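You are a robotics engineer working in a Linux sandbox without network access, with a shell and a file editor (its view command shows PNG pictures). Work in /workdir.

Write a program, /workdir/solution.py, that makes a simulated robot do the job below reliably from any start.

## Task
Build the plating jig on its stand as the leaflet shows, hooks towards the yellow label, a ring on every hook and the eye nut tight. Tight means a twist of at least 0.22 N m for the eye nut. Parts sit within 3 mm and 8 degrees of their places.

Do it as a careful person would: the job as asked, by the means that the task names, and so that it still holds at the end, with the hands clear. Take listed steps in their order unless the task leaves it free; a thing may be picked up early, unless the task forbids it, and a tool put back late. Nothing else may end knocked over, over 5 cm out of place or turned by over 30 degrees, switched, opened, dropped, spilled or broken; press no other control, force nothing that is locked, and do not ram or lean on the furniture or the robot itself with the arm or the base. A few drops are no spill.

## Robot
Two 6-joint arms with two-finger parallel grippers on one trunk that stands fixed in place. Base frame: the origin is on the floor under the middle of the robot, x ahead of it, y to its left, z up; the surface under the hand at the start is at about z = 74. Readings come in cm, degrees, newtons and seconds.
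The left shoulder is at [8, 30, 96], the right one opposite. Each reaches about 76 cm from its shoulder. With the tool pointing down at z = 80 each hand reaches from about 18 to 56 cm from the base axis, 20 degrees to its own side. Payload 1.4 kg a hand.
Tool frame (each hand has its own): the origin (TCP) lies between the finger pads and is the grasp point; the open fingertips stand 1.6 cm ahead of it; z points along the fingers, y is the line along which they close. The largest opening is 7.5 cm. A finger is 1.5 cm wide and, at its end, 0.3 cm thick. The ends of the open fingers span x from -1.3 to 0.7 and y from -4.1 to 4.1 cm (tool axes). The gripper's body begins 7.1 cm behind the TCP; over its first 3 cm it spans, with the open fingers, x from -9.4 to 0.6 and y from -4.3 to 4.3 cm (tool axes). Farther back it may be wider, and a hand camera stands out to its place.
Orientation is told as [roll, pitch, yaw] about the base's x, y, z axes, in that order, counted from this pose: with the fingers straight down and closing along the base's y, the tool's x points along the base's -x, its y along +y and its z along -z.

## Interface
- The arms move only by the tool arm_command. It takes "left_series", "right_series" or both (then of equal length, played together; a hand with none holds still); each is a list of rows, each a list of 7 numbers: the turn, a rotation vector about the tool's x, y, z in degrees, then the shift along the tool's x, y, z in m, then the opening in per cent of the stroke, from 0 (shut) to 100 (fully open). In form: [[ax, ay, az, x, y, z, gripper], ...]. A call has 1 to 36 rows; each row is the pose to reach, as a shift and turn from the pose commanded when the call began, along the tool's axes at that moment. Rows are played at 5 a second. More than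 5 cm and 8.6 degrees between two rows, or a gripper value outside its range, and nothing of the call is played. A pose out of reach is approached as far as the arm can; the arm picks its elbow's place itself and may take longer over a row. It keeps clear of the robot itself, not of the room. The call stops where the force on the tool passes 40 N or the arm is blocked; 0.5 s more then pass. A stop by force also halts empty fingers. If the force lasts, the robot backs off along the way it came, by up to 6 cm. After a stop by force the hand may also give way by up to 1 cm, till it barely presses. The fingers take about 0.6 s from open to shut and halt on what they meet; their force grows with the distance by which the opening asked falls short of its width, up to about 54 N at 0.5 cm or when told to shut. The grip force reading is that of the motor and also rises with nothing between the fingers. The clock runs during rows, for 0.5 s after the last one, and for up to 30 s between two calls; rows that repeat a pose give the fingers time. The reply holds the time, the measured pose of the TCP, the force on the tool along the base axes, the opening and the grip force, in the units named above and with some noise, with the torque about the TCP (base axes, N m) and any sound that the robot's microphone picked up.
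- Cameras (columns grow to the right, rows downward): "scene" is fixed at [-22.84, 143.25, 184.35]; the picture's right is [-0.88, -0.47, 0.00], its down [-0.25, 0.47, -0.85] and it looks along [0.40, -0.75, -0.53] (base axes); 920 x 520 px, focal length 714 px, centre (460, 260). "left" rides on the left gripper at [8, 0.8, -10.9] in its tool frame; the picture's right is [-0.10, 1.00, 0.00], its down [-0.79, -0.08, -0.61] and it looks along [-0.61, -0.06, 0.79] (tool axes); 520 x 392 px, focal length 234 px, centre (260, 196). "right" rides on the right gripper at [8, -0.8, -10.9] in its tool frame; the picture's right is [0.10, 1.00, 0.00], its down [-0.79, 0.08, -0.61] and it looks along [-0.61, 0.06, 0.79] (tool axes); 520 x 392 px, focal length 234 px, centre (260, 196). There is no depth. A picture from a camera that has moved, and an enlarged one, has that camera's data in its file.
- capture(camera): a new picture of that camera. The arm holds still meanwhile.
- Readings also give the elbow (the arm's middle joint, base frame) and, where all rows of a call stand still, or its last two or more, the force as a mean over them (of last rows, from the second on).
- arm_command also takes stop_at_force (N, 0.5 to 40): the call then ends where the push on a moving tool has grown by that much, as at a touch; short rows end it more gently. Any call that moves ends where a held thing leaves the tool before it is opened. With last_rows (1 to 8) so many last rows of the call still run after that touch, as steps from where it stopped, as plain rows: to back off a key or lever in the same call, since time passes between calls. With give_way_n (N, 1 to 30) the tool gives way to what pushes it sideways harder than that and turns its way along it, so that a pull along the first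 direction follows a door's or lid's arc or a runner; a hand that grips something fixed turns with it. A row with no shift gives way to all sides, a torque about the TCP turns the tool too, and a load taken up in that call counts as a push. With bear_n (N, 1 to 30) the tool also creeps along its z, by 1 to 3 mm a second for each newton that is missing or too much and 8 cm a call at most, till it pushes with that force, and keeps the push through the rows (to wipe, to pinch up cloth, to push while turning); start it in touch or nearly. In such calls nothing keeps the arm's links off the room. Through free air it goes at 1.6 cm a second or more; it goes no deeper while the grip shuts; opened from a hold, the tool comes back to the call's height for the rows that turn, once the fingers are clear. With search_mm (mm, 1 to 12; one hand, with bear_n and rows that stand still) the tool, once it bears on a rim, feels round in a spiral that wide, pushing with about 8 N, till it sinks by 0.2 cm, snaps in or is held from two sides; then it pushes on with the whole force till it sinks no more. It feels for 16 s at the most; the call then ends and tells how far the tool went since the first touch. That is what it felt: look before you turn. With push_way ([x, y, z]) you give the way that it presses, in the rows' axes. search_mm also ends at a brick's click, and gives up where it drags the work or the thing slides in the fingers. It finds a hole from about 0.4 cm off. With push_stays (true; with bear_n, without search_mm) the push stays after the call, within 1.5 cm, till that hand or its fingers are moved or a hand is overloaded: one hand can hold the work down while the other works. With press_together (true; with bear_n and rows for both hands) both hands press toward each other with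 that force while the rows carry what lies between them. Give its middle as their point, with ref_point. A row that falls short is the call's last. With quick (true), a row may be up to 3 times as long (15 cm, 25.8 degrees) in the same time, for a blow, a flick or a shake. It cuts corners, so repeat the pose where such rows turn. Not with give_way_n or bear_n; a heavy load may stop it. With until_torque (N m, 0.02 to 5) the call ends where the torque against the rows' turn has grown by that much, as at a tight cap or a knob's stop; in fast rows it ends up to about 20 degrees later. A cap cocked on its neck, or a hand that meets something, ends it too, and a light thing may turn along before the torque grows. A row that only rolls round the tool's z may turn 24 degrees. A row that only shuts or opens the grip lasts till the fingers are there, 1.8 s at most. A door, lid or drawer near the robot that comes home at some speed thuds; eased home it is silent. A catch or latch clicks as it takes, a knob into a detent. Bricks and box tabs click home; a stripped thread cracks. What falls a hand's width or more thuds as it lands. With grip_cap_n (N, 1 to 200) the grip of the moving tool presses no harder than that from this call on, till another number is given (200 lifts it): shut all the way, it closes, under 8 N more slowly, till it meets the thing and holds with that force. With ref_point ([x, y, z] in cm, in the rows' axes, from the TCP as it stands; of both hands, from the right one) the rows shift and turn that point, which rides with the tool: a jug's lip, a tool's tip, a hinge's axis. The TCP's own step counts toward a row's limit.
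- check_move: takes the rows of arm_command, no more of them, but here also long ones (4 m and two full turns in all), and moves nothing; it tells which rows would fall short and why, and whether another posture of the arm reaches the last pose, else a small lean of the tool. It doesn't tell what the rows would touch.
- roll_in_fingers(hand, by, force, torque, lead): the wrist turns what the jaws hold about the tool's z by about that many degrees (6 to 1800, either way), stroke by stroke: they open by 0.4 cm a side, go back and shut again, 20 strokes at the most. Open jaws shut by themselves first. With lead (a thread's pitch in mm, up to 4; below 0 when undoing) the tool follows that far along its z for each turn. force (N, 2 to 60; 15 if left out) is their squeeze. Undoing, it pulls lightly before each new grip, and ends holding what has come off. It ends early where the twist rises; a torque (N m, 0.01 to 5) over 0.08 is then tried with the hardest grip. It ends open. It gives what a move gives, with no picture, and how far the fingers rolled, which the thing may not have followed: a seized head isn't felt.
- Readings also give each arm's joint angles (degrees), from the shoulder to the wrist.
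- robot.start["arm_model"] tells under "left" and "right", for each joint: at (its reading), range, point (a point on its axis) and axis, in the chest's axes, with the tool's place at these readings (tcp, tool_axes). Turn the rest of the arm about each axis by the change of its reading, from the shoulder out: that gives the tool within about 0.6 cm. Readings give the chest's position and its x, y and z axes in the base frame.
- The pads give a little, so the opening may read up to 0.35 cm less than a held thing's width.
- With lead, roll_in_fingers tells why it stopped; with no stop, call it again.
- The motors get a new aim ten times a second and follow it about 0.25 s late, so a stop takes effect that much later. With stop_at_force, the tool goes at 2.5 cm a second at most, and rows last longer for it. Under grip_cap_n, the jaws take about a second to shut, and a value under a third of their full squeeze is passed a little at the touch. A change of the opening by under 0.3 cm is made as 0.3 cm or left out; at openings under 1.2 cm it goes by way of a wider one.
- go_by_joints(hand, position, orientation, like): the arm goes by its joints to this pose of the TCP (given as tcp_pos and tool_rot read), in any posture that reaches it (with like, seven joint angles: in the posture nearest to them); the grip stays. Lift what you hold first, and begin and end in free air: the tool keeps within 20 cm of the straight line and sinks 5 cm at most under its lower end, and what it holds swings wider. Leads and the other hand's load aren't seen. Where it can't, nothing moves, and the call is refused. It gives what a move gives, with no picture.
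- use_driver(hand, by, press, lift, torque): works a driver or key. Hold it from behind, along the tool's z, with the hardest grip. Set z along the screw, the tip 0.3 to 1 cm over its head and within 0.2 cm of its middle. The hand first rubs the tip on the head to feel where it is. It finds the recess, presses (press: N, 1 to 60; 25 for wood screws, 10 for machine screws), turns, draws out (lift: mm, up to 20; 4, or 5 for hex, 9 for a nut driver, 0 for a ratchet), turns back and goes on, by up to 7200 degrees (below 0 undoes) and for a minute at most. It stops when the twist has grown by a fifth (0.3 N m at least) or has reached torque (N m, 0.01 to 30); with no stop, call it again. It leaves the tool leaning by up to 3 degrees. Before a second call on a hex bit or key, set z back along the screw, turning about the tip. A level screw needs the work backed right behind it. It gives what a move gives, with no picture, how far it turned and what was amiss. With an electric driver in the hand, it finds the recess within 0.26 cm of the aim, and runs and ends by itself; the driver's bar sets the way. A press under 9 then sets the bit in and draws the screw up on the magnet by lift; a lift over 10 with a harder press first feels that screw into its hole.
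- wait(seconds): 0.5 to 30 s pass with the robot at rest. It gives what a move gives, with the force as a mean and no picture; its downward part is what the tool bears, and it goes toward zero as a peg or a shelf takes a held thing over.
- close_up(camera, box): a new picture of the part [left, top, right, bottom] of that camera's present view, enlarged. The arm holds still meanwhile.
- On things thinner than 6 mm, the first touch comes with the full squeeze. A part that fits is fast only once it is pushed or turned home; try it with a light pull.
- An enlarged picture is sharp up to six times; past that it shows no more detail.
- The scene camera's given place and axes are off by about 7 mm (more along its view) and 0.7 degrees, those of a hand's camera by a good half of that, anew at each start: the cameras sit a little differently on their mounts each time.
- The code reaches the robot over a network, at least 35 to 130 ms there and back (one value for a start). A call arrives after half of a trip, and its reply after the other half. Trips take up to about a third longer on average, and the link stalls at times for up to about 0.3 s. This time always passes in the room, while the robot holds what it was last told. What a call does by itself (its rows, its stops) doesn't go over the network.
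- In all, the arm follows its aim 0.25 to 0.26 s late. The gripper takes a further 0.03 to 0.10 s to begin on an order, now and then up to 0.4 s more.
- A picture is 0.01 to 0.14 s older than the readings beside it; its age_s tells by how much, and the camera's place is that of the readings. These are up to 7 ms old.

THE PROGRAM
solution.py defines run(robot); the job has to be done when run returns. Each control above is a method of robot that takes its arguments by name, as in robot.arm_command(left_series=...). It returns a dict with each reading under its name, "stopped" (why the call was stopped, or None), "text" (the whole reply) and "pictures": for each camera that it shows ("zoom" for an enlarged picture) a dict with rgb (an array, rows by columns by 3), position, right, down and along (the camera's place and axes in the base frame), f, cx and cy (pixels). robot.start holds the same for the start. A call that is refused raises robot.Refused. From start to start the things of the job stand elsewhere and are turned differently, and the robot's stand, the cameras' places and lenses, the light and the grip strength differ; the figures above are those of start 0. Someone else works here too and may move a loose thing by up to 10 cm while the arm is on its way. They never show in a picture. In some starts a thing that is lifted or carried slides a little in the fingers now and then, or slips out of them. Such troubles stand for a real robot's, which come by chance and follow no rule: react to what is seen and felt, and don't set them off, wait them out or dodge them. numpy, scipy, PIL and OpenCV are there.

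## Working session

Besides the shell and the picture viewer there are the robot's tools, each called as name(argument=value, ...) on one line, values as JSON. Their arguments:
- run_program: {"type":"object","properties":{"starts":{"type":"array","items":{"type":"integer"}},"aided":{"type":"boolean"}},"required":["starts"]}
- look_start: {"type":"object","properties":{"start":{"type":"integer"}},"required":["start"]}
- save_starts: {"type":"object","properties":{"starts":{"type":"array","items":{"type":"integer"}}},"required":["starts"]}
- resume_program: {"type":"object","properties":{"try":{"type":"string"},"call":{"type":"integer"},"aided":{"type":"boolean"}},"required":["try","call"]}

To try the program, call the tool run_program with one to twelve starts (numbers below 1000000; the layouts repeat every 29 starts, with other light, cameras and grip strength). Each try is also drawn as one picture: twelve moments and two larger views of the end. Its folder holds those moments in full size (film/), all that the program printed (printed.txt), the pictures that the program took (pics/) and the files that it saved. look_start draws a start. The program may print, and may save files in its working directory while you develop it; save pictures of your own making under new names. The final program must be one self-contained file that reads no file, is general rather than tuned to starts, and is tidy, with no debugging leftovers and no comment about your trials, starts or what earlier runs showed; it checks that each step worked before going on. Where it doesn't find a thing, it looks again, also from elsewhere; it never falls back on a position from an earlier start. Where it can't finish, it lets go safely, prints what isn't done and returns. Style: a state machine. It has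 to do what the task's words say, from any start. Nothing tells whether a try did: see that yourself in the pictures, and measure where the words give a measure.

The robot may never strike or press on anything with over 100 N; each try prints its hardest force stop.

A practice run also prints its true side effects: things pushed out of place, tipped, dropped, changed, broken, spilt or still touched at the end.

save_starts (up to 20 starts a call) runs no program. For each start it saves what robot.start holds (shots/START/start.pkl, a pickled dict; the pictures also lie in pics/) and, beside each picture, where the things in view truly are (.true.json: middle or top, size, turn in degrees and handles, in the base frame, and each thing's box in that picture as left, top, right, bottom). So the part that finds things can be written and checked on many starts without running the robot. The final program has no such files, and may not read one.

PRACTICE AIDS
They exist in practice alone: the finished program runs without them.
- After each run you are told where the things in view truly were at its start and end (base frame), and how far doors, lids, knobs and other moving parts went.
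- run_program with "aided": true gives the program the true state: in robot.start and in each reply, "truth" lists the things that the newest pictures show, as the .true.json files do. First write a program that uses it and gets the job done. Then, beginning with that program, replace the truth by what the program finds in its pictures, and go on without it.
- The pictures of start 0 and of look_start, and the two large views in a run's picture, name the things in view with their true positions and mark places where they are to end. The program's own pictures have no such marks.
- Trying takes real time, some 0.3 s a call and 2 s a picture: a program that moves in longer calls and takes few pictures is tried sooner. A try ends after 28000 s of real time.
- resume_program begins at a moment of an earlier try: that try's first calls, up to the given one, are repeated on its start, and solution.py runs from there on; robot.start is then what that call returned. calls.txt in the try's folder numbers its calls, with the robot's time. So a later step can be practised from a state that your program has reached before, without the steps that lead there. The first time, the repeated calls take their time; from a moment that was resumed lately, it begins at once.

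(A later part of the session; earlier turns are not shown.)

```bash
cd /workdir; cat src/g_job.py
```

```text
# ---------------------------------------------------------------- the job

FIRST_LOOKOUTS = ((52, 15), (52, 45), (52, -10))
LOOKOUTS = ((-17, 5), (-15, 35), (8, 33), (0, 0), (-15, -26), (2, -28), (10, -10), (-22, -8), (12, 14), (-5, 20))
IN_GRIP = spread(0.12, 0.03, 0.12, 1.0, 2.0, 1.0)
RING_IN_GRIP = spread(0.15, 0.04, 0.15, 5.0, 4.0, 3.0)
SLIDING = spread(0.4, 0.05, 0.4, 5.0, 10.0, 4.0)
MOST_STEPS = 500
THREAD_LEAD, TIGHT_TWIST = 0.2, 0.4


class Builder:
    """The state machine: each state does its step, checks it and returns the next state."""

    def __init__(self, robot):
        self.bench = Bench(robot)
        self.planner = Planner(self.bench)
        self.berths, self.given_up, self.plan, self.goal, self.escape = [], [], None, None, []
        self.troubles = self.searches = self.strokes = self.stops = 0
        self.tight = False

    def run(self, state):
        for _ in range(MOST_STEPS):
            if state is None:
                return
            try:
                state = state()
            except Trouble as trouble:
                print(f"{state.__name__}: {trouble}")
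                self.troubles += 1
                state = self.recover if self.troubles < 12 else self.finish

    # ------------------------------------------------------------ finding

    def near_stand(self, offset):
        return self.bench.all_of("stand")[0].world()[:2, 3] + offset

    def scan_spot(self, spot, fallen):
        """Scans a part of the table with a hand that can see it."""
        x, y = spot
        points = block((x - 4, x + 4), (y - 4, y + 4), (TABLE + 1,))
        for hand in self.bench.hands[::1 if y > 5 else -1]:
            self.bench.park(self.bench.other(hand))
            if self.bench.go_and_see(hand, points, (30, 42) if fallen else (38, 52), (40, 75) if x > 45 else (58, 80),
                                     left_out=() if self.bench.surveyed else self.bench.things, alone=True):
                return self.bench.scan(hand, fallen)

    def survey(self):
        bench = self.bench
        for hand in bench.hands:
            if hand.pose()[2, 3] < TABLE + 20:
                hand.line(shift(-8, 0, 14) @ hand.pose(), 1.0)
                bench.park(hand)
        for spot in FIRST_LOOKOUTS * 3:
            if not bench.all_of("stand"):
                self.scan_spot(spot + 2 * RANDOM.normal(size=2), False)
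        for count, offset in enumerate(LOOKOUTS * 3 * len(bench.all_of("stand"))):
            if count < 5 or bench.missing():
                self.scan_spot(self.near_stand(offset) + RANDOM.normal(size=2) * count / 8, False)
        if not (bench.all_of("stand") and bench.all_of("leaflet")):
            return self.finish
        return self.begin

    def begin(self):
        corners = np.vstack([carry(T, shape.corners) for shape, T in self.bench.solids()])
        self.bench.surveyed, self.bench.table_edges = True, ConvexHull(corners[:, :2]).equations
        self.berths = post_berths(self.bench.all_of("stand")[0])
        return self.choose

    def seek(self, thing):
        """Looks from other sides for a thing that did not show where it should be."""
        for elevations, aside in (((25, 50), 0), ((45, 75), 25), ((25, 60), -25)):
            points = carry(thing.world(), thing.shape.corners)
            for hand in self.bench.hands[::1 if points[0, 1] > 5 else -1]:
                azimuths = azimuth_of(points[0] - hand.origin[:3, 3]) / 2 + aside + np.array([-25, 25])
                if hand.load is None and self.bench.go_and_see(hand, points, (24, 36), elevations, azimuths,
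                                                               [thing, thing.parent], alone=True):
                    if self.bench.look(hand, [thing])[0]:
                        return True
                    break
        return False

    def search(self):
        """Looks over the table, first where it was last, for a part that has moved or fallen."""
        kind = self.next_berths()[0].kind
        self.searches += 1
        lost = [thing.world()[:2, 3] for thing in self.bench.things if thing.lost and thing.kind == kind]
        for spot in lost[-1:] * 2 + [self.near_stand(offset) for offset in LOOKOUTS]:
            self.scan_spot(spot + 3 * RANDOM.normal(size=2), True)
            if self.loose(kind):
                break
        return self.choose

    # ------------------------------------------------------------ choosing

    def next_berths(self):
        """The empty berths of the leaflet's next step."""
        empty = [berth for berth in self.berths if berth.thing is None and berth not in self.given_up]
        return [berth for berth in empty if berth is empty[0] or berth.kind == empty[0].kind in RING_KINDS]

    def loose(self, kind):
        placed = [berth.thing for berth in self.berths]
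        return [thing for thing in self.bench.all_of(kind) if thing not in placed]

    def choose(self):
        berths = self.next_berths()
        if not berths:
            return self.finish
        things = sorted(self.loose(berths[0].kind), key=lambda thing: thing.world()[0, 3])
        if not things and self.searches < 2:
            return self.search
        ways = [lambda: self.planner.direct(things, berths)] * bool(things)
        ways += [lambda thing=thing: self.planner.relay(thing, berths[0]) for thing in things]
        ways += [lambda thing=thing: self.planner.drag(thing) for thing in things if thing.kind == "bar"]
        self.plan = next(filter(None, (way() for way in ways)), None)
        if self.plan is not None:
            return self.reach
        if berths[0].kind not in RING_KINDS:
            return self.finish
        self.given_up += berths
        return self.choose

    # ------------------------------------------------------------ picking

    def reach(self):
        hand, thing, grasp, hold, _ = self.plan
        hand.opening = hold.width + GAPE
        self.bench.make_room(hand, thing.world() @ grasp @ shift(z=[-STAND_OFF, 0]))
        self.bench.travel(hand, thing.world() @ grasp @ shift(z=-STAND_OFF))
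        planned = thing.world() @ grasp
        thing.stir(0.3)
        if not self.bench.look(hand, [thing])[0]:
            thing.lost = not self.seek(thing)
            self.troubles += 1
            return self.choose
        distance, angle = apart(planned, thing.world() @ grasp)
        return self.grasp if distance < 1.2 and angle < 10 else self.choose

    def grasp(self):
        hand, thing, grasp, hold, _ = self.plan
        T = thing.world() @ grasp
        hand.line(T @ shift(z=-1.5), 0.4)
        self.bench.look(hand, [thing])
        T = thing.world() @ grasp
        self.escape = [T @ shift(z=-STAND_OFF)]
        hand.line(T, 0.2, free=False)
        hand.settle(T, 1.2 * unit(unit(-T[:3, 2]) + [0, 0, 0.5]), np.array([0.2, 0.2, 0.2]))
        if np.linalg.norm(hand.miss(T)) > 0.6:
            raise Trouble(f"the fingers did not get round the {thing.kind}")
        error = step_of(inverse(hand.pose()) @ thing.world() @ grasp)
        width = hand.grip(0, 4)
        if not max(hold.width - 0.5, 0.05) < width < hold.width + 0.4:
            raise Trouble(f"the {thing.kind} is not between the fingers")
        held = nudge(error * [1, 0, 1, 0, 1, 0]) @ inverse(grasp)
        thing.put(hand.tool, held, in_own_axes(RING_IN_GRIP if thing.kind in RING_KINDS else IN_GRIP, held),
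                  in_own_axes(SLIDING, held))
        hand.load, self.escape = thing, []
        if not hold.lifts:
            return self.pull
        hand.line(shift(z=LIFT) @ hand.pose(), 0.3)
        self.bench.look(hand, [thing])
        return self.bring

    def pull(self):
        hand, berth = self.plan.hand, self.plan.berth
        self.goal = berth.rest
        hand.line(self.way_in()[-1], 0.25, free=False)
        return self.release

    # ------------------------------------------------------------ placing

    def way_in(self):
        """The tool's poses on the way into the berth, by the newest beliefs."""
        return self.plan.berth.base() @ self.plan.berth.way @ self.goal @ inverse(self.plan.thing.T)

    def bring(self):
        hand, thing, _, hold, berth = self.plan
        score, goals = self.planner.places(hand, berth, [hold._replace(pose=inverse(thing.T))])
        if score[0] < 0:
            return self.put_aside
        self.goal = goals[0]
        self.bench.make_room(hand, self.way_in()[:1])
        self.bench.travel(hand, self.way_in()[0])
        if berth.anchor is None:
            return self.set_down
        return self.hang if thing.kind in RING_KINDS else self.thread

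    def watch(self, points, things, azimuths, elevations):
        """Looks at the things with both cameras; says for each whether one of them saw it."""
        hand, other = self.plan.hand, self.bench.other(self.plan.hand)
        seen = [self.bench.look(hand, things, points)]
        if self.bench.go_and_see(other, points, (24, 36), elevations, azimuths, things):
            seen.append(self.bench.look(other, things, points))
        return np.any(np.array(seen, bool), 0)

    def watch_stud(self):
        hand, thing, _, _, berth = self.plan
        azimuths = np.sort(azimuth_of(hand.pose()[:, 2]) + hand.sign * np.array([50, 105]))
        points = carry(berth.base(), block((-0.7, 0.7), (-0.7, 0.7), (STUD_TOP - 2.5, STUD_TOP + 3)))
        return self.watch(points, [berth.anchor, thing], azimuths, (8, 35)).all()

    def thread(self):
        """Brings the part over the stud, then lowers it down the post."""
        hand, thing, _, _, berth = self.plan
        berth.anchor.stir(0.2)
        thing.stir(0.15)
        if not self.watch_stud():
            raise Trouble(f"the {thing.kind} does not show over the stud")
        tolerance = {"tube": 0.25, "bar": 0.15}.get(thing.kind, 0.08)
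        for _ in range(3):
            T = self.on_post(berth.entry + 0.6)
            hand.line(T, 0.15)
            hand.settle(T, (0, 0, 1.2), np.array([tolerance, tolerance, 0.45]))
            self.watch_stud()
            if np.linalg.norm(hand.miss(self.on_post(0))[:2]) < 1.5 * tolerance:
                break
        self.escape = [self.way_in()[0]]
        if thing.kind == "nut":
            self.lower(berth.entry - NUT_PILOT - 0.25, 0.08, 0.5)
            return self.let_nut_go
        self.lower(berth.entry - 1.0, 0.08, 0.6)
        self.bench.make_room(hand, self.way_in())
        if berth.entry > 3.4:
            self.lower(berth.entry - 3.4, 0.12, 0.7)
        for rise in berth.way[2:-1, 2, 3]:
            self.lower(rise, 0.35, 1.5)
        self.lower(0, 0.3, 0.4)
        return self.release

    def on_post(self, rise):
        """The tool's pose when the part is so high above its berth."""
        return self.plan.berth.base() @ shift(z=rise) @ self.goal @ inverse(self.plan.thing.T)

    def lower(self, rise, pace, tolerance):
        """Lowers the part; where it catches, stirs it with more and more pressure."""
        hand, T = self.plan.hand, self.on_post(rise)
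        hand.line(T, pace, free=False)
        for radius, press in ((0.15, 0.7), (0.25, 1.5), (0.35, 2.0), (0.2, 4.0)):
            if hand.miss(T)[2] > tolerance:
                hand.stir_round(T, radius, press)
        if hand.miss(T)[2] > tolerance:
            raise Trouble(f"the {self.plan.thing.kind} does not go down the post")

    def hang(self):
        hand, ring, _, _, berth = self.plan
        bar = berth.anchor
        bar.stir(0.6)
        ring.stir(0.15)
        self.bench.look(hand, [bar.parent, bar], carry(bar.world(), bar.shape.corners))
        points = np.vstack([carry(T, ring.shape.corners) for T in (ring.world(), berth.base() @ berth.rest)])
        if not self.bench.look(hand, [bar, ring], points)[0]:
            raise Trouble("the bar does not show")
        way = self.way_in()
        self.bench.make_room(hand, way)
        self.escape = [way[2], way[0]]
        hand.trace(between(hand.pose(), way[0] + 0.35 * (way[2] - way[0])), 0.2)
        hand.line(way[2], 0.12, free=False)
        hand.settle(way[2], -0.8 * berth.base()[:3, 0], np.array([0.25, 0.35, 0.4]))
        if np.linalg.norm(hand.miss(way[2])) > 0.6:
            raise Trouble(f"the {ring.kind} does not go over its hook")
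        self.bench.look(hand, [bar, ring], points)
        hand.line(self.way_in()[-1], 0.12, free=False)
        return self.release

    def set_down(self):
        self.plan.thing.stir(0.15)
        self.bench.look(self.plan.hand, [self.plan.thing])
        self.plan.hand.line(self.way_in()[-1], 0.2, free=False)
        return self.release

    def put_aside(self):
        """Sets the held part on a free spot of the table, to take it anew."""
        hand, thing, _, hold, _ = self.plan
        spots = self.planner.free_spots(thing, 40)
        lowest = (carry(thing.world(), load_balls(thing.kind)[:, :3])[:, 2] - load_balls(thing.kind)[:, 3]).min()
        as_held = pose(thing.world()[:3, :3], (0, 0, TABLE + thing.world()[2, 3] - lowest))
        for rest in list(spots) + [shift(*spot[:2, 3]) @ turn("z", 30 * RANDOM.normal()) @ as_held for spot in spots]:
            berth = table_berth(thing.kind, rest)
            if self.planner.places(hand, berth, [hold._replace(pose=inverse(thing.T))])[0][0] > 0:
                self.plan = self.plan._replace(berth=berth)
                return self.bring
        raise Trouble(f"there is no room for the {thing.kind}")

    def release(self):
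        hand, thing, _, hold, berth = self.plan
        self.escape = [hand.pose() @ shift(z=-STAND_OFF)]
        hand.load, berth.thing = None, thing
        thing.put(berth.anchor, berth.rest, berth.slack)
        hand.grip(hold.width + LET_GO, 3)
        hand.line(self.escape.pop(), 0.25)
        return self.check

    def check(self):
        hand, thing, _, _, berth = self.plan
        if thing.kind in RING_KINDS and berth.anchor is not None:
            berth.anchor.stir(0.6)
            seen = self.bench.look(hand, [berth.anchor, thing], carry(thing.world(), thing.shape.corners), 2.5)[1]
            seen = seen or self.seek(thing) or True
        else:
            seen = self.bench.look(hand, [thing])[0]
        if not (seen or self.seek(thing)):
            thing.lost, berth.thing = True, None
            raise Trouble(f"the {thing.kind} is not where it was put")
        if berth.anchor is not None:
            self.troubles = self.searches = 0
            if thing.kind == "bar":
                level = sum(each.kind == "bar" and each.thing is not None for each in self.berths) - 1
                after = self.berths.index(berth) + 1
                self.berths[after:after] = hook_berths(thing, RING_KINDS[level])
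        return self.choose

    # ------------------------------------------------------------ the nut

    def round_stud(self, T, degrees, sink=0.0):
        """Poses that carry T clockwise round the stud while it sinks."""
        base, share = self.plan.berth.base(), np.linspace(0, 1, int(abs(degrees) / 4) + 2)
        return base @ shift(z=-sink * share) @ turn("z", -degrees * share) @ inverse(base) @ T

    def let_nut_go(self):
        hand, nut, _, _, berth = self.plan
        seen = inverse(berth.base()) @ nut.world()
        hand.load, self.escape = None, []
        nut.put(berth.anchor, shift(z=STUD_TOP - NUT_PILOT) @ turn("z", azimuth_of(seen[:, 0])), berth.slack)
        hand.grip(WIDE_GAPE, 3)
        self.swing = self.planner.swing(hand, carry(nut.world(), (0, 0, EYE_CENTRE)))
        return self.wind

    def stroke(self):
        """Where the next stroke grips the nut's eye, flat or across, and how far it can turn from there."""
        nut, (pitch, middle) = self.plan.thing, self.swing
        back = (middle + 55 - azimuth_of(nut.world()[:, 0])) % 90
        eye = carry(self.plan.berth.base(), (0, 0, nut.T[2, 3] + EYE_CENTRE))
        return shift(*eye) @ pointing(middle + 55 - back, pitch) @ shift(z=-0.2), 100 - back

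    def wind(self):
        """One stroke: the open hand swings back round the nut's eye, grips it and turns it."""
        hand, nut, _, _, berth = self.plan
        hand.anchor()
        hand.line(self.stroke()[0], 1.0)
        nut.stir(0.4)
        if not self.bench.look(hand, [berth.anchor, nut], carry(nut.world(), nut.shape.corners), 2.5)[1]:
            raise Trouble("the nut does not show on the stud")
        T, degrees = self.stroke()
        distance, angle = apart(hand.pose(), T)
        if distance > 0.35 or angle > 5:
            hand.line(T, 0.5)
        else:
            T = shift(*-hand.miss(T)) @ hand.pose()
        print("nut", six(nut.T), "deg", degrees, "miss", hand.miss(T))
        if hand.grip(0, 3) < 0.3:
            raise Trouble("the nut is not between the fingers")
        before, near_seat = hand.pose(), nut.T[2, 3] < berth.rest[2, 3] + 0.2
        arc = self.round_stud(T, degrees, THREAD_LEAD * degrees / 360)
        ran = hand.trace(arc, 0.55 if near_seat else 0.9, free=False, press=1.0, until_torque=0.3)
        turned = (azimuth_of(before[:, 1]) - azimuth_of(hand.pose()[:, 1]) + 90) % 360 - 90
        print("  turned", turned, "w", hand.width, hand.reply[hand.side + "_wrist_torque"], hand.reply["stopped"])
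        nut.T = shift(z=-THREAD_LEAD * turned / 360) @ nut.T @ turn("z", -turned)
        self.strokes += 1
        if not ran:
            return self.tighten
        hand.grip(WIDE_GAPE, 3)
        if self.strokes > 40:
            raise Trouble("the nut does not come tight")
        return self.wind

    def tighten(self):
        hand, nut, _, _, berth = self.plan
        T = hand.pose()
        for degrees in range(2, 26, 2):
            hand.steer(hand.solve(self.round_stud(T, degrees)[[-1, -1, -1]])[0], free=False)
            print("   tighten", degrees, azimuth_of(T[:, 1]) - azimuth_of(hand.pose()[:, 1]), hand.reply[hand.side + "_wrist_torque"], hand.width)
            if hand.reply[hand.side + "_wrist_torque"][2] > 1.6:
                break
        hand.line(hand.pose(), 0.3, free=False)
        hand.grip(WIDE_GAPE, 3)
        berth.thing = nut
        hand.line(hand.pose() @ shift(z=-STAND_OFF), 0.3)
        self.bench.look(hand, [berth.anchor, nut], carry(nut.world(), nut.shape.corners), 2.5)
        return self.choose

    # ------------------------------------------------------------ when things go wrong, and the end

    def recover(self):
        """Backs out of a tight place, then goes on with the part if it is still held."""
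        if self.plan is None:
            return self.choose if self.berths else self.survey
        hand, thing = self.plan.hand, self.plan.thing
        if hand.load is None and self.escape:
            hand.grip(self.plan.hold.width + GAPE, 3)
        escape, self.escape = self.escape, []
        for T in escape:
            hand.line(T, 0.25, free=False)
        return self.choose if hand.load is None else self.bring

    def finish(self):
        for hand in self.bench.hands:
            try:
                self.bench.park(hand)
            except Trouble as trouble:
                print(f"the {hand.side} hand is not parked: {trouble}")
        print("not done:", [berth.kind for berth in self.berths if berth.thing is None])


def run(robot):
    builder = Builder(robot)
    builder.run(builder.survey)
```

run_program(starts=[5,13,0,20,23])

```text
start 5: the program ran to its end; ended at 311 s after 148 calls; force stops 0; side effects: none; picture: runs/019_start5/film.png
truly, at the start (base frame, cm): spacer tube middle [28.2, 13.8, 77.0], turned -115.0 degrees; hook bar middle [30.4, 58.4, 74.8], turned 86.0 degrees; large ring middle [36.4, 1.3, 77.4], turned -90.0 degrees; large ring middle [40.2, 1.3, 77.4], turned -90.0 degrees; large ring middle [44.4, 1.3, 77.4], turned -90.0 degrees; large ring middle [49.0, 1.3, 77.4], turned -90.0 degrees; spacer tube middle [58.5, 14.6, 77.0], turned -152.0 degrees; hook bar middle [42.7, 55.5, 74.8], turned -94.0 degrees; triangle ring middle [36.2, -6.5, 77.1], turned -90.0 degrees; triangle ring middle [40.4, -6.5, 77.1], turned -90.0 degrees; triangle ring middle [44.6, -6.5, 77.1], turned -90.0 degrees; triangle ring middle [48.8, -6.5, 77.1], turned -90.0 degrees; spacer tube middle [57.0, 22.1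, 77.0], turned -47.0 degrees; hook bar middle [70.6, 48.7, 74.8], turned 67.0 degrees; small ring middle [36.0, -14.3, 76.7], turned -90.0 degrees; small ring middle [40.2, -14.3, 76.7], turned -90.0 degrees
truly, at the end (base frame, cm): spacer tube middle [28.2, 13.8, 77.0], turned -115.0 degrees; hook bar middle [30.4, 58.4, 74.8], turned 86.0 degrees; large ring middle [36.4, 1.3, 77.4], turned -90.0 degrees; large ring middle [40.2, 1.3, 77.4], turned -90.0 degrees; large ring middle [44.4, 1.3, 77.4], turned -90.0 degrees; large ring middle [49.0, 1.3, 77.4], turned -90.0 degrees; spacer tube middle [58.5, 14.6, 77.0], turned -152.0 degrees; hook bar middle [42.7, 55.5, 74.8], turned -94.0 degrees; triangle ring middle [36.2, -6.5, 77.1], turned -90.0 degrees; triangle ring middle [40.4, -6.5, 77.1], turned -90.0 degrees; triangle ring middle [44.6, -6.5, 77.1], turned -90.0 degrees; triangle ring middle [48.8, -6.5, 77.1], turned -90.0 degrees; spacer tube middle [57.0, 22.1, 77.0], turned -47.0 degrees; hook bar middle [70.6, 48.7, 74.8], turned 67.0 degrees; small ring middle [36.0, -14.3, 76.7], turned -90.0 degrees; small ring middle [40.2, -14.3, 76.7], turned -90.0 degrees
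g 89.55350567823103 miss [-0.1  -0.04  0.14]
[131s]   turned 90.77628113916839 w 3.35 [0.14, -0.33, 0.09] None
[137s] nut [ -0.02   0.    25.04  -0.24  -0.82 129.62] deg 90.3208397881892 miss [ 0.1  -0.15  0.08]
[146s]   turned 92.14071409848788 w 0.68 [0.24, -0.25, 0.09] None
[154s] nut [-0.04 -0.   24.96  0.52 -0.94 39.17] deg 90.07504836685504 miss [-0.02 -0.06 -0.01]
[163s]   turned 90.93246197441849 w 3.38 [0.04, -0.22, 0.11] None
[169s] nut [ -0.03  -0.    24.91   0.93  -0.4  -53.78] deg 87.22065819910458 miss [-0.1  -0.16 -0.01]
[178s]   turned 87.73835146801551 w 0.68 [0.21, -0.23, 0.07] None
[184s] nut [  -0.04   -0.01   24.87    1.56    0.52 -140.72] deg 90.4675004063973 miss [ 0.29  0.13 -0.05]
[195s]   turned 91.43816193834294 w 3.35 [-0.02, -0.06, 0.09] None
[201s] nut [ -0.04  -0.01  24.84  -0.48  -1.47 130.68] deg 91.96802197943262 miss [-0.11 -0.08 -0.08]
[214s]   turned 92.18762309103238 w 0.68 [0.23, -0.14, 0.08] None
[220s] nut [-0.05 -0.02 24.78  0.6  -1.38 34.6 ] deg 86.06356415616409 miss [ 0.24  0.08 -0.08]
[230s]   turned 86.87360070907084 w 3.38 [0.1, -0.18, 0.1] None
[236s] nut [ -0.04  -0.02  24.75   1.4   -0.52 -50.37] deg 91.16926423270958 miss [-0.17 -0.17 -0.05]
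[248s]   turned 91.6988582049274 w 0.68 [0.04, -0.4, 0.12] None
[254s] nut [  -0.05   -0.02   24.7     1.99    0.84 -142.29] deg 89.43677531012551 miss [ 0.21  0.13 -0.01]
[265s]   turned 90.37227023487594 w 3.38 [-0.01, 0.0, 0.1] None
[271s] nut [ -0.05  -0.02  24.65  -0.67  -1.9  125.19] deg 86.9872519393551 miss [-0.16 -0.05 -0.02]
[279s]   turned 54.54688075176557 w 0.68 [0.06, -0.39, -0.06] stopped in row 19 (left hand): the torque grew by the amount asked; the commanded pose is now the measured one
[280s]    tighten 2 0.46524712732785645 [0.2, 0.13, 0.07] 0.68
[282s]    tighten 4 2.063724332591889 [0.02, -0.16, 0.16] 0.68
[284s]    tighten 6 4.14559542033777 [0.22, 0.11, 0.1] 0.68
[285s]    tighten 8 6.1305704272039065 [0.15, 0.2, 0.06] 0.68
[286s]    tighten 10 8.118763361182786 [0.15, 0.16, 0.07] 0.68
[288s]    tighten 12 10.097211114575622 [-0.04, -0.26, 0.1] 0.68
[289s]    tighten 14 11.781362285751875 [0.15, 0.13, 0.1] 0.68
[291s]    tighten 16 13.968575420503406 [0.15, 0.16, 0.1] 0.68
[292s]    tighten 18 15.753604571185434 [0.11, 0.07, 0.06] 0.68
[294s]    tighten 20 18.521658090165865 [0.14, -0.1, 0.09] 0.68
[295s]    tighten 22 19.90754931911983 [0.04, -0.05, 0.12] 0.68
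[297s]    tighten 24 22.094014086588366 [0.02, 0.05, 0.11] 0.68
[311s] not done: []

start 13: the program ran to its end; ended at 368 s after 174 calls; force stops 0; side effects: none; picture: runs/019_start13/film.png
truly, at the start (base frame, cm): spacer tube middle [30.1, -17.4, 77.0], turned 142.0 degrees; hook bar middle [38.2, 36.4, 74.8], turned 90.0 degrees; large ring middle [41.4, -18.7, 77.4], turned -90.0 degrees; large ring middle [45.2, -18.7, 77.4], turned -90.0 degrees; large ring middle [49.4, -18.7, 77.4], turned -90.0 degrees; large ring middle [54.0, -18.7, 77.4], turned -90.0 degrees; spacer tube middle [66.5, 5.3, 77.0], turned 57.0 degrees; hook bar middle [48.6, 34.6, 74.8], turned -91.0 degrees; triangle ring middle [41.2, -26.5, 77.1], turned -90.0 degrees; triangle ring middle [45.4, -26.5, 77.1], turned -90.0 degrees; triangle ring middle [49.6, -26.5, 77.1], turned -90.0 degrees; triangle ring middle [53.8, -26.5, 77.1], turned -90.0 degrees; hook bar middle [72.7, 22.5, 74.8], turned 166.0 degrees; small ring middle [41.0, -34.3, 76.7], turned -90.0 degrees; small ring middle [45.2, -34.3, 76.7], turned -90.0 degrees; small ring middle [49.4, -34.3, 76.7], turned -90.0 degrees
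truly, at the end (base frame, cm): spacer tube middle [30.1, -17.4, 77.0], turned 142.0 degrees; hook bar middle [38.2, 36.4, 74.8], turned 90.0 degrees; large ring middle [41.4, -18.7, 77.4], turned -90.0 degrees; large ring middle [45.2, -18.7, 77.4], turned -90.0 degrees; large ring middle [49.4, -18.7, 77.4], turned -90.0 degrees; large ring middle [54.0, -18.7, 77.4], turned -90.0 degrees; spacer tube middle [66.5, 5.3, 77.0], turned 57.0 degrees; hook bar middle [48.6, 34.6, 74.8], turned -91.0 degrees; triangle ring middle [41.2, -26.5, 77.1], turned -90.0 degrees; triangle ring middle [45.4, -26.5, 77.1], turned -90.0 degrees; triangle ring middle [49.6, -26.5, 77.1], turned -90.0 degrees; triangle ring middle [53.8, -26.5, 77.1], turned -90.0 degrees; spacer tube middle [35.6, 0.4, 77.0], turned -11.0 degrees; hook bar middle [72.7, 22.5, 74.8], turned 166.0 degrees; small ring middle [41.0, -34.3, 76.7], turned -90.0 degrees; small ring middle [45.2, -34.3, 76.7], turned -90.0 degrees
30127 miss [-0.01 -0.21  0.06]
[197s]   turned 89.4762853559223 w 0.67 [0.13, -0.09, 0.1] None
[203s] nut [  -0.01    0.01   24.9    -0.99   -0.16 -165.12] deg 88.53768183586163 miss [ 0.06 -0.07  0.14]
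[210s]   turned 89.42198600222792 w 3.38 [0.05, -0.15, 0.09] None
[216s] nut [ -0.01   0.01  24.88   0.6    0.56 107.07] deg 90.73073266617146 miss [ 0.02 -0.08  0.09]
[226s]   turned 91.13728903862176 w 0.67 [0.16, -0.08, 0.1] None
[232s] nut [-0.01  0.01 24.86 -0.32  1.59 14.78] deg 88.4722214564647 miss [ 0.17 -0.09  0.19]
[241s]   turned 89.51713965154843 w 3.38 [-0.03, -0.01, 0.11] None
[247s] nut [ -0.01   0.01  24.82  -1.21   1.11 -75.58] deg 88.08360182811954 miss [ 0.   -0.13  0.01]
[256s]   turned 88.83815352058974 w 0.67 [0.17, -0.01, 0.11] None
[262s] nut [  -0.03    0.02   24.83   -2.42    0.04 -164.47] deg 90.37849854868676 miss [ 0.12 -0.06  0.15]
[271s]   turned 91.79626081829392 w 3.38 [0.02, -0.26, 0.06] None
[279s] nut [ -0.03  -0.08  24.83   1.34   1.44 101.8 ] deg 87.91168132970408 miss [ 0.05  0.17 -0.11]
[288s]   turned 88.43940650055652 w 0.67 [-0.05, -0.16, 0.07] None
[296s] nut [-0.05 -0.08 24.73 -0.29  0.53 13.8 ] deg 90.4571774732609 miss [-0.23 -0.05 -0.18]
[307s]   turned 90.98641731474561 w 3.38 [0.13, -0.22, 0.09] None
[313s] nut [ -0.05  -0.12  24.84  -0.62   0.49 -79.34] deg 87.7797321297664 miss [-0.18 -0.08  0.03]
[322s]   turned 88.61247684493958 w 0.67 [0.13, -0.17, 0.11] None
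[330s] nut [  -0.07   -0.11   24.74    0.09    0.02 -166.66] deg 90.89228404908442 miss [-0.19  0.02 -0.1 ]
[337s]   turned 63.67136655593356 w 3.38 [0.14, -0.04, -0.08] stopped in row 22 (left hand): the torque grew by the amount asked; the commanded pose is now the measured one
[338s]    tighten 2 0.6050926658212461 [0.02, -0.06, 0.29] 3.38
[340s]    tighten 4 2.42782116010158 [0.13, -0.03, 0.31] 3.38
[341s]    tighten 6 4.332860579915518 [0.12, -0.12, 0.4] 3.38
[342s]    tighten 8 6.2224715458064495 [0.08, -0.01, 0.42] 3.36
[344s]    tighten 10 8.095410164261715 [0.06, -0.02, 0.44] 3.36
[345s]    tighten 12 9.987649373938694 [0.06, 0.0, 0.46] 3.36
[347s]    tighten 14 11.971910291082395 [0.03, 0.02, 0.45] 3.36
[348s]    tighten 16 13.867263838030048 [0.03, 0.07, 0.42] 3.36
[349s]    tighten 18 16.27376771149196 [0.04, 0.11, 0.33] 3.33
[351s]    tighten 20 18.665239084935454 [0.03, 0.01, 0.31] 3.31
[352s]    tighten 22 20.371770172982032 [0.03, 0.01, 0.26] 3.31
[353s]    tighten 24 22.676075999265638 [0.04, -0.03, 0.25] 3.29
[368s] not done: []

start 0: the program ran to its end; ended at 801 s after 429 calls; force stops 0; side effects: none; picture: runs/019_start0/film.png
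truly, at the start (base frame, cm): spacer tube middle [46.6, 21.9, 77.0], turned 49.0 degrees; hook bar middle [36.0, 34.7, 74.8], turned -101.0 degrees; large ring middle [46.4, -13.7, 77.4], turned -90.0 degrees; large ring middle [50.2, -13.7, 77.4], turned -90.0 degrees; large ring middle [54.4, -13.7, 77.4], turned -90.0 degrees; large ring middle [59.0, -13.7, 77.4], turned -90.0 degrees; spacer tube middle [66.3, -5.4, 77.0], turned -152.0 degrees; hook bar middle [50.9, 41.0, 74.8], turned 101.0 degrees; triangle ring middle [46.2, -21.5, 77.1], turned -90.0 degrees; triangle ring middle [50.4, -21.5, 77.1], turned -90.0 degrees; triangle ring middle [54.6, -21.5, 77.1], turned -90.0 degrees; triangle ring middle [58.8, -21.5, 77.1], turned -90.0 degrees; spacer tube middle [41.3, -6.6, 77.0], turned 170.0 degrees; hook bar middle [71.5, 35.9, 74.8], turned -39.0 degrees; small ring middle [46.0, -29.3, 76.7], turned -90.0 degrees; small ring middle [50.2, -29.3, 76.7], turned -90.0 degrees
truly, at the end (base frame, cm): spacer tube middle [59.4, 8.5, 86.2], turned 107.0 degrees; hook bar middle [58.4, 8.5, 82.4], turned -89.0 degrees; large ring middle [56.8, 20.4, 80.2], turned -88.0 degrees; large ring middle [57.0, 12.4, 80.1], turned -89.0 degrees; large ring middle [57.5, -3.5, 80.1], turned -100.0 degrees; large ring middle [57.3, 4.4, 80.2], turned -91.0 degrees; spacer tube middle [59.5, 8.4, 93.8], turned -97.0 degrees; hook bar middle [58.4, 8.6, 90.0], turned -93.0 degrees; triangle ring middle [57.4, 12.3, 87.5], turned 83.0 degrees; triangle ring middle [56.2, -3.6, 87.5], turned 85.0 degrees; triangle ring middle [57.6, 20.3, 87.5], turned 84.0 degrees; triangle ring middle [58.8, -21.5, 77.1], turned -90.0 degrees; spacer tube middle [59.4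, 8.5, 78.6], turned -98.0 degrees; hook bar middle [58.4, 8.4, 97.6], turned -83.0 degrees; small ring middle [42.3, 5.0, 74.5], turned -45.0 degrees; small ring middle [50.6, -29.3, 76.7], turned -90.0 degrees
[425s] hang: a pose is out of reach
[425s] recover: a pose is out of reach
[773s] grasp: the small ring is not between the fingers
[785s] grasp: the small ring is not between the fingers
[797s] grasp: the small ring is not between the fingers
OUT OF TIME

start 20: the program ran to its end; ended at 665 s after 385 calls; force stops 0; side effects: none; picture: runs/019_start20/film.png
truly, at the start (base frame, cm): spacer tube middle [40.7, 4.0, 77.0], turned -80.0 degrees; hook bar middle [36.5, 40.0, 74.8], turned -79.0 degrees; large ring middle [46.4, -8.7, 77.4], turned -90.0 degrees; large ring middle [50.2, -8.7, 77.4], turned -90.0 degrees; large ring middle [54.4, -8.7, 77.4], turned -90.0 degrees; large ring middle [59.0, -8.7, 77.4], turned -90.0 degrees; spacer tube middle [46.9, 44.4, 77.0], turned 164.0 degrees; hook bar middle [59.5, 27.2, 74.8], turned 1.0 degrees; triangle ring middle [46.2, -16.5, 77.1], turned -90.0 degrees; triangle ring middle [50.4, -16.5, 77.1], turned -90.0 degrees; triangle ring middle [54.6, -16.5, 77.1], turned -90.0 degrees; triangle ring middle [58.8, -16.5, 77.1], turned -90.0 degrees; spacer tube middle [45.9, 2.2, 77.0], turned -1.0 degrees; hook bar middle [74.9, 47.5, 74.8], turned -65.0 degrees; small ring middle [46.0, -24.3, 76.7], turned -90.0 degrees; small ring middle [50.2, -24.3, 76.7], turned -90.0 degrees
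truly, at the end (base frame, cm): spacer tube middle [59.5, 13.5, 78.6], turned -65.0 degrees; hook bar middle [58.3, 13.4, 82.4], turned -90.0 degrees; large ring middle [56.8, 25.5, 80.2], turned -90.0 degrees; large ring middle [57.1, 1.5, 80.1], turned -86.0 degrees; large ring middle [56.7, 17.4, 80.2], turned -100.0 degrees; large ring middle [57.1, 9.4, 80.1], turned -79.0 degrees; spacer tube middle [59.5, 13.4, 93.8], turned -175.0 degrees; hook bar middle [58.4, 13.4, 90.0], turned -83.0 degrees; triangle ring middle [57.2, 8.9, 87.5], turned 102.0 degrees; triangle ring middle [58.5, 1.1, 87.5], turned 94.0 degrees; triangle ring middle [55.8, 24.8, 87.5], turned 112.0 degrees; triangle ring middle [56.1, 16.7, 87.5], turned 98.0 degrees; spacer tube middle [59.5, 13.5, 86.2], turned 91.0 degrees; hook bar middle [74.9, 47.5, 74.8], turned -65.0 degrees; small ring middle [46.0, -24.3, 76.7], turned -90.0 degrees; small ring middle [50.2, -24.3, 76.7], turned -90.0 degrees
[665s] not done: ['bar']

start 23: the program ran to its end; ended at 386 s after 215 calls; force stops 0; side effects: rack tri3 is still touched; picture: runs/019_start23/film.png
truly, at the start (base frame, cm): spacer tube middle [38.8, -0.7, 77.0], turned -113.0 degrees; hook bar middle [32.8, 41.2, 74.8], turned -118.0 degrees; large ring middle [41.4, -13.7, 77.4], turned -90.0 degrees; large ring middle [45.2, -13.7, 77.4], turned -90.0 degrees; large ring middle [49.4, -13.7, 77.4], turned -90.0 degrees; large ring middle [54.0, -13.7, 77.4], turned -90.0 degrees; spacer tube middle [36.0, 8.7, 77.0], turned 92.0 degrees; hook bar middle [45.8, 38.4, 74.8], turned -92.0 degrees; triangle ring middle [41.2, -21.5, 77.1], turned -90.0 degrees; triangle ring middle [45.4,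 -21.5, 77.1], turned -90.0 degrees; triangle ring middle [49.6, -21.5, 77.1], turned -90.0 degrees; triangle ring middle [53.8, -21.5, 77.1], turned -90.0 degrees; spacer tube middle [60.1, 18.6, 77.0], turned 142.0 degrees; hook bar middle [75.6, 31.7, 74.8], turned -18.0 degrees; small ring middle [41.0, -29.3, 76.7], turned -90.0 degrees; small ring middle [45.2, -29.3, 76.7], turned -90.0 degrees
truly, at the end (base frame, cm): spacer tube middle [54.5, 8.5, 86.2], turned -22.0 degrees; hook bar middle [53.4, 8.5, 82.4], turned -91.0 degrees; large ring middle [52.1, 20.5, 80.1], turned -91.0 degrees; large ring middle [51.8, -3.5, 80.1], turned -87.0 degrees; large ring middle [52.3, 12.5, 80.2], turned -90.0 degrees; large ring middle [52.1, 4.5, 80.1], turned -92.0 degrees; spacer tube middle [54.6, 8.5, 78.6], turned 168.0 degrees; hook bar middle [53.4, 8.5, 90.0], turned -89.0 degrees; triangle ring middle [41.2, -21.5, 77.1], turned -90.0 degrees; triangle ring middle [45.4, -21.5, 77.1], turned -90.0 degrees; triangle ring middle [49.6, -21.5, 77.1], turned -90.0 degrees; triangle ring middle [19.2, -36.7, 101.3], turned 148.0 degrees; spacer tube middle [60.1, 18.6, 77.0], turned 142.0 degrees; hook bar middle [75.6, 31.7, 74.8], turned -18.0 degrees; small ring middle [41.0, -29.3, 76.7], turned -90.0 degrees; small ring middle [45.2, -29.3, 76.7], turned -90.0 degrees
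[364s] put_aside: there is no room for the triangle ring
[364s] put_aside: there is no room for the triangle ring
[364s] put_aside: there is no room for the triangle ring
[364s] put_aside: there is no room for the triangle ring
[364s] put_aside: there is no room for the triangle ring
[364s] put_aside: there is no room for the triangle ring
[364s] put_aside: there is no room for the triangle ring
[364s] put_aside: there is no room for the triangle ring
[364s] put_aside: there is no room for the triangle ring
[364s] put_aside: there is no room for the triangle ring
[364s] put_aside: there is no room for the triangle ring
[364s] put_aside: there is no room for the triangle ring
[386s] not done: ['triangle ring', 'triangle ring', 'triangle ring', 'triangle ring', 'tube', 'bar']
```

View /workdir/runs/019_start0/film.png

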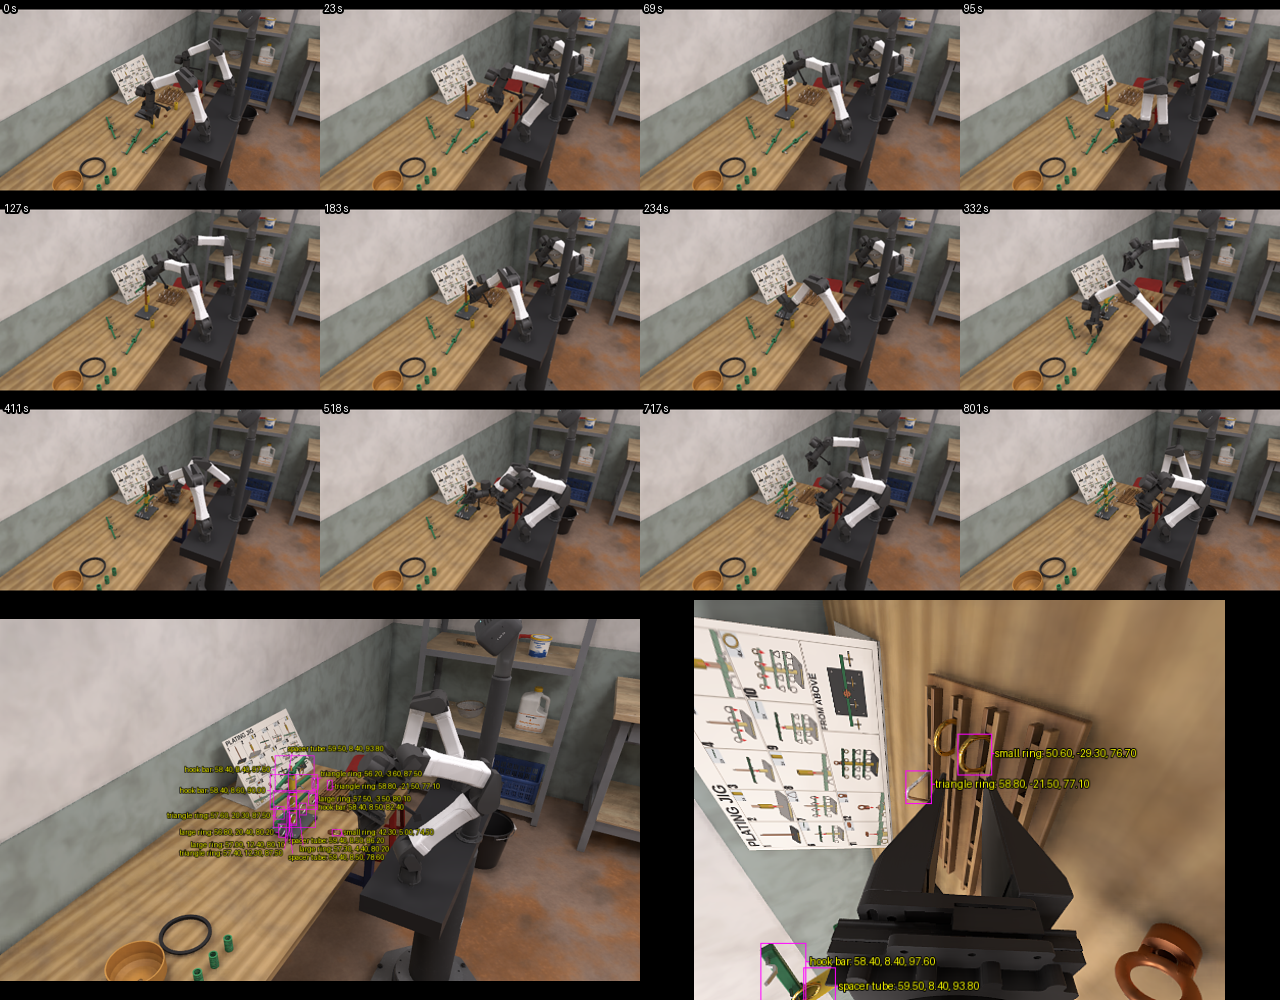

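```bash
cd /workdir; ls runs/019_start0 | head -30; cat runs/019_start0/printed.txt | tail -20; grep -n "==\|plan\|!!" runs/019_start0/log.txt | awk '{printf "%s | ", $0} NR%3==0{print ""}' | cut -c1-330 | head -70
```

```text
calls.txt
ck0030.pkl
ck0058.pkl
ck0085.pkl
ck0103.pkl
ck0123.pkl
ck0141.pkl
ck0159.pkl
ck0183.pkl
ck0197.pkl
ck0222.pkl
ck0244.pkl
ck0265.pkl
ck0267.pkl
ck0288.pkl
ck0303.pkl
ck0328.pkl
ck0338.pkl
ck0359.pkl
ck0384.pkl
ck0403.pkl
ck0413.pkl
ck0421.pkl
ck0429.pkl
film
film.png
fits.pkl
log.txt
moves.pkl
o001.jpg
[425s] hang: a pose is out of reach
[425s] recover: a pose is out of reach
[773s] grasp: the small ring is not between the fingers
[785s] grasp: the small ring is not between the fingers
[797s] grasp: the small ring is not between the fingers
OUT OF TIME
1:[0s c0] == survey cpu 1 | 35:[33s c30] == choose cpu 4 | 49:[33s c30]   plan left tube [42.33 -6.37 77.01] z [-0.05 -0.85 -0.53] cost 0.00 w 2.8 to [60.5   8.64 78.42] | 
50:[33s c30] == reach cpu 4 | 53:[39s c32] == grasp cpu 5 | 61:[49s c39] == bring cpu 5 | 
63:[55s c40] == thread cpu 5 | 83:[87s c55] == release cpu 5 | 86:[91s c57] == check cpu 5 | 
88:[91s c58] == choose cpu 5 | 89:[91s c58]   plan left bar [38.58 34.53 74.  ] z [ 0.75 -0.16 -0.64] cost 0.20 w 2.8 to [60.39  8.08 81.43] | 90:[91s c58] == reach cpu 5 | 
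93:[95s c60] == grasp cpu 6 | 101:[106s c67] == bring cpu 6 | 103:[113s c68] == thread cpu 7 | 
122:[142s c82] == release cpu 7 | 125:[145s c84] == check cpu 7 | 127:[145s c85] == choose cpu 7 | 
128:[145s c85]   plan right large ring [ 55.43 -14.21  77.36] z [ 0.23  0.32 -0.92] cost 0.49 w 0.44 to [57.53 -3.66 79.94] | 129:[145s c85] == reach cpu 11 | 132:[152s c87] == grasp cpu 11 | 
139:[160s c93] == bring cpu 11 | 141:[163s c94] == hang cpu 11 | 151:[172s c100] == release cpu 12 | 
154:[176s c102] == check cpu 12 | 157:[176s c103] == choose cpu 12 | 158:[176s c103]   plan left large ring [ 46.98 -14.13  77.35] z [ 0.18 -0.61 -0.77] cost 0.40 w 0.44 to [58.22 20.08 80.02] | 
159:[176s c103] == reach cpu 14 | 163:[187s c106] == grasp cpu 15 | 171:[198s c113] == bring cpu 15 | 
173:[202s c114] == hang cpu 15 | 183:[210s c120] == release cpu 15 | 186:[214s c122] == check cpu 15 | 
189:[214s c123] == choose cpu 16 | 190:[214s c123]   plan left large ring [ 50.87 -14.24  77.35] z [ 0.29 -0.68 -0.67] cost 0.36 w 0.44 to [58.02 12.07 80.  ] | 191:[214s c123] == reach cpu 17 | 
194:[221s c125] == grasp cpu 18 | 201:[228s c131] == bring cpu 18 | 203:[234s c132] == hang cpu 18 | 
213:[246s c138] == release cpu 19 | 216:[249s c140] == check cpu 19 | 219:[249s c141] == choose cpu 19 | 
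220:[249s c141]   plan right large ring [ 59.54 -14.5   77.35] z [ 0.22  0.67 -0.71] cost 0.36 w 0.44 to [58.05  4.08 80.05] | 221:[249s c141] == reach cpu 20 | 224:[255s c143] == grasp cpu 20 | 
231:[263s c149] == bring cpu 20 | 233:[268s c150] == hang cpu 21 | 243:[277s c156] == release cpu 21 | 
246:[280s c158] == check cpu 22 | 249:[280s c159] == choose cpu 22 | 250:[280s c159]   plan left tube [47.82 21.52 77.01] z [ 0.4  -0.75 -0.53] cost 0.00 w 2.8 to [60.53  8.   86.11] | 
251:[280s c159] == reach cpu 22 | 254:[284s c161] == grasp cpu 22 | 261:[292s c167] == bring cpu 22 | 
263:[297s c168] == thread cpu 23 | 280:[318s c180] == release cpu 23 | 283:[322s c182] == check cpu 23 | 
285:[322s c183] == choose cpu 23 | 286:[322s c183]   plan left bar [51.52 40.55 73.97] z [-0.08  0.49 -0.87] cost 0.00 w 2.8 to [50.09 38.79 74.  ] | 287:[322s c183] == reach cpu 29 | 
290:[332s c185] == grasp cpu 29 | 297:[340s c191] == bring cpu 29 | 299:[346s c192] == set_down cpu 29 | 
302:[349s c194] == release cpu 29 | 305:[353s c196] == check cpu 29 | 307:[353s c197] == choose cpu 29 | 
308:[353s c197]   plan left bar [49.94 38.7  74.  ] z [ 0.3   0.71 -0.64] cost 0.20 w 2.8 to [60.62  8.05 89.13] | 309:[353s c197] == reach cpu 29 | 312:[357s c199] == grasp cpu 30 | 
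319:[365s c205] == bring cpu 30 | 322:[375s c207] == thread cpu 30 | 339:[398s c219] == release cpu 31 | 
342:[401s c221] == check cpu 31 | 344:[401s c222] == choose cpu 31 | 345:[401s c222]   plan right triangle ring [ 50.98 -22.01  76.51] z [ 0.43 -0.55 -0.72] cost 0.58 w 0.4 to [57.8  -3.87 87.54] | 
346:[401s c222] == reach cpu 32 | 349:[407s c224] == grasp cpu 32 | 357:[418s c231] == bring cpu 32 | 
359:[425s c232] == hang cpu 33 | 364:[425s c234] !! hang: a pose is out of reach | 365:[425s c234] == recover cpu 33 | 
366:[425s c234] !! recover: a pose is out of reach | 367:[425s c234] == recover cpu 33 | 368:[425s c234] == bring cpu 33 | 
370:[428s c235] == hang cpu 33 | 380:[437s c241] == release cpu 34 | 383:[440s c243] == check cpu 34 | 
386:[440s c244] == choose cpu 34 | 387:[440s c244]   plan right triangle ring [ 46.66 -21.9   76.54] z [ 0.61 -0.44 -0.65] cost 0.90 w 0.4 to [58.28 12.11 87.43] | 388:[440s c244] == reach cpu 34 | 
391:[448s c246] == grasp cpu 35 | 398:[457s c252] == bring cpu 35 | 401:[468s c254] == hang cpu 35 | 
411:[477s c260] == release cpu 36 | 414:[481s c262] == check cpu 36 | 419:[484s c265] == choose cpu 36 | 
420:[484s c265]   plan right triangle ring [ 59.29 -22.22  76.54] z [ 0.54 -0.16 -0.83] cost 0.99 w 0.4 to [58.66 20.15 87.61] | 421:[484s c265] == reach cpu 37 | 424:[490s c267] == choose cpu 37 | 
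425:[490s c267]   plan right triangle ring [ 55.13 -22.1   76.55] z [ 0.5  -0.19 -0.84] cost 0.99 w 0.4 to [58.66 20.16 87.6 ] | 426:[490s c267] == reach cpu 37 | 429:[493s c269] == grasp cpu 37 | 
436:[501s c275] == bring cpu 38 | 439:[513s c277] == hang cpu 39 | 449:[521s c283] == release cpu 39 | 
452:[525s c285] == check cpu 39 | 457:[529s c288] == choose cpu 40 | 458:[529s c288] == choose cpu 47 | 
459:[529s c288]   plan right tube [67.23 -6.08 77.01] z [ 0.54  0.58 -0.61] cost 0.00 w 2.8 to [49.73 -0.72 77.  ] | 460:[529s c288] == reach cpu 48 | 463:[549s c291] == grasp cpu 51 | 
470:[558s c297] == bring cpu 52 | 472:[563s c298] == set_down cpu 52 | 475:[565s c300] == release cpu 52 | 
478:[569s c302] == check cpu 52 | 480:[569s c303] == choose cpu 53 | 481:[569s c303]   plan left tube [49.63 -0.62 77.  ] z [ 0.09 -0.84 -0.53] cost 0.00 w 2.8 to [60.7   8.01 93.74] | 
482:[569s c303] == reach cpu 53 | 486:[578s c306] == grasp cpu 53 | 495:[591s c314] == bring cpu 53 | 
497:[596s c315] == thread cpu 53 | 512:[613s c325] == release cpu 54 | 515:[617s c327] == check cpu 54 | 
517:[617s c328] == choose cpu 54 | 518:[617s c328]   plan left bar [74.13 36.03 73.99] z [ 0.5   0.58 -0.64] cost 1.00 w 0.56 to [62.18 34.97 73.99] | 519:[617s c328] == reach cpu 54 | 
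522:[622s c330] == grasp cpu 55 | 527:[627s c334] == pull cpu 55 | 529:[633s c335] == release cpu 55 | 
533:[637s c337] == check cpu 55 | 535:[637s c338] == choose cpu 55 | 536:[637s c338]   plan left bar [62.22 34.77 73.99] z [ 0.48  0.55 -0.68] cost 0.20 w 2.8 to [60.68  8.08 96.73] | 
537:[637s c338] == reach cpu 55 | 540:[640s c341] == grasp cpu 55 | 547:[648s c347] == bring cpu 55 | 
549:[654s c348] == thread cpu 56 | 562:[664s c356] == release cpu 56 | 566:[668s c358] == check cpu 56 | 
568:[668s c359] == choose cpu 56 | 569:[668s c359]   plan right small ring [ 46.46 -29.62  76.59] z [ 0.1   0.08 -0.99] cost 0.33 w 0.4 to [57.8  -3.83 95.79] | 570:[668s c359] == reach cpu 59 | 
573:[678s c361] == grasp cpu 59 | 580:[685s c367] == bring cpu 59 | 582:[695s c369] == hang cpu 59 | 
592:[703s c375] == release cpu 59 | 596:[707s c377] == check cpu 60 | 604:[719s c384] == choose cpu 60 | 
605:[719s c384]   plan right small ring [ 59.11 -29.91  76.56] z [ 0.34 -0.1  -0.93] cost 0.40 w 0.4 to [58.51  3.82 95.82] | 606:[719s c384] == reach cpu 62 | 609:[725s c386] == grasp cpu 62 | 
617:[735s c393] == bring cpu 62 | 619:[741s c394] == hang cpu 63 | 629:[750s c400] == release cpu 63 | 
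632:[754s c402] == check cpu 63 | 635:[754s c403] == choose cpu 64 | 636:[754s c403]   plan right small ring [ 50.65 -29.76  76.6 ] z [ 0.89 -0.02 -0.46] cost 1.72 w 0.4 to [57.78 11.77 95.81] | 
637:[754s c403] == reach cpu 64 | 640:[762s c405] == grasp cpu 65 | 647:[773s c411] !! grasp: the small ring is not between the fingers | 
648:[773s c411] == recover cpu 66 | 651:[777s c413] == choose cpu 66 | 652:[777s c413]   plan right small ring [ 50.68 -29.84  76.56] z [ 0.88 -0.03 -0.48] cost 1.72 w 0.4 to [57.8  11.79 95.82] | 
653:[777s c413] == reach cpu 67 | 656:[779s c415] == grasp cpu 67 | 661:[785s c419] !! grasp: the small ring is not between the fingers | 
662:[785s c419] == recover cpu 67 | 665:[789s c421] == choose cpu 67 | 666:[789s c421]   plan right small ring [ 50.72 -29.88  76.55] z [ 0.85 -0.04 -0.53] cost 1.72 w 0.4 to [57.8  11.8  95.82] | 
667:[789s c421] == reach cpu 68 | 670:[791s c423] == grasp cpu 68 | 675:[797s c427] !! grasp: the small ring is not between the fingers | 
676:[797s c427] == recover cpu 68 | 679:[801s c429] == choose cpu 68 | 680:[801s c429]   plan right small ring [ 50.78 -29.9   76.54] z [ 0.79 -0.05 -0.61] cost 1.72 w 0.4 to [57.81 11.81 95.82] | 
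681:[801s c429] == reach cpu 69 | 
```

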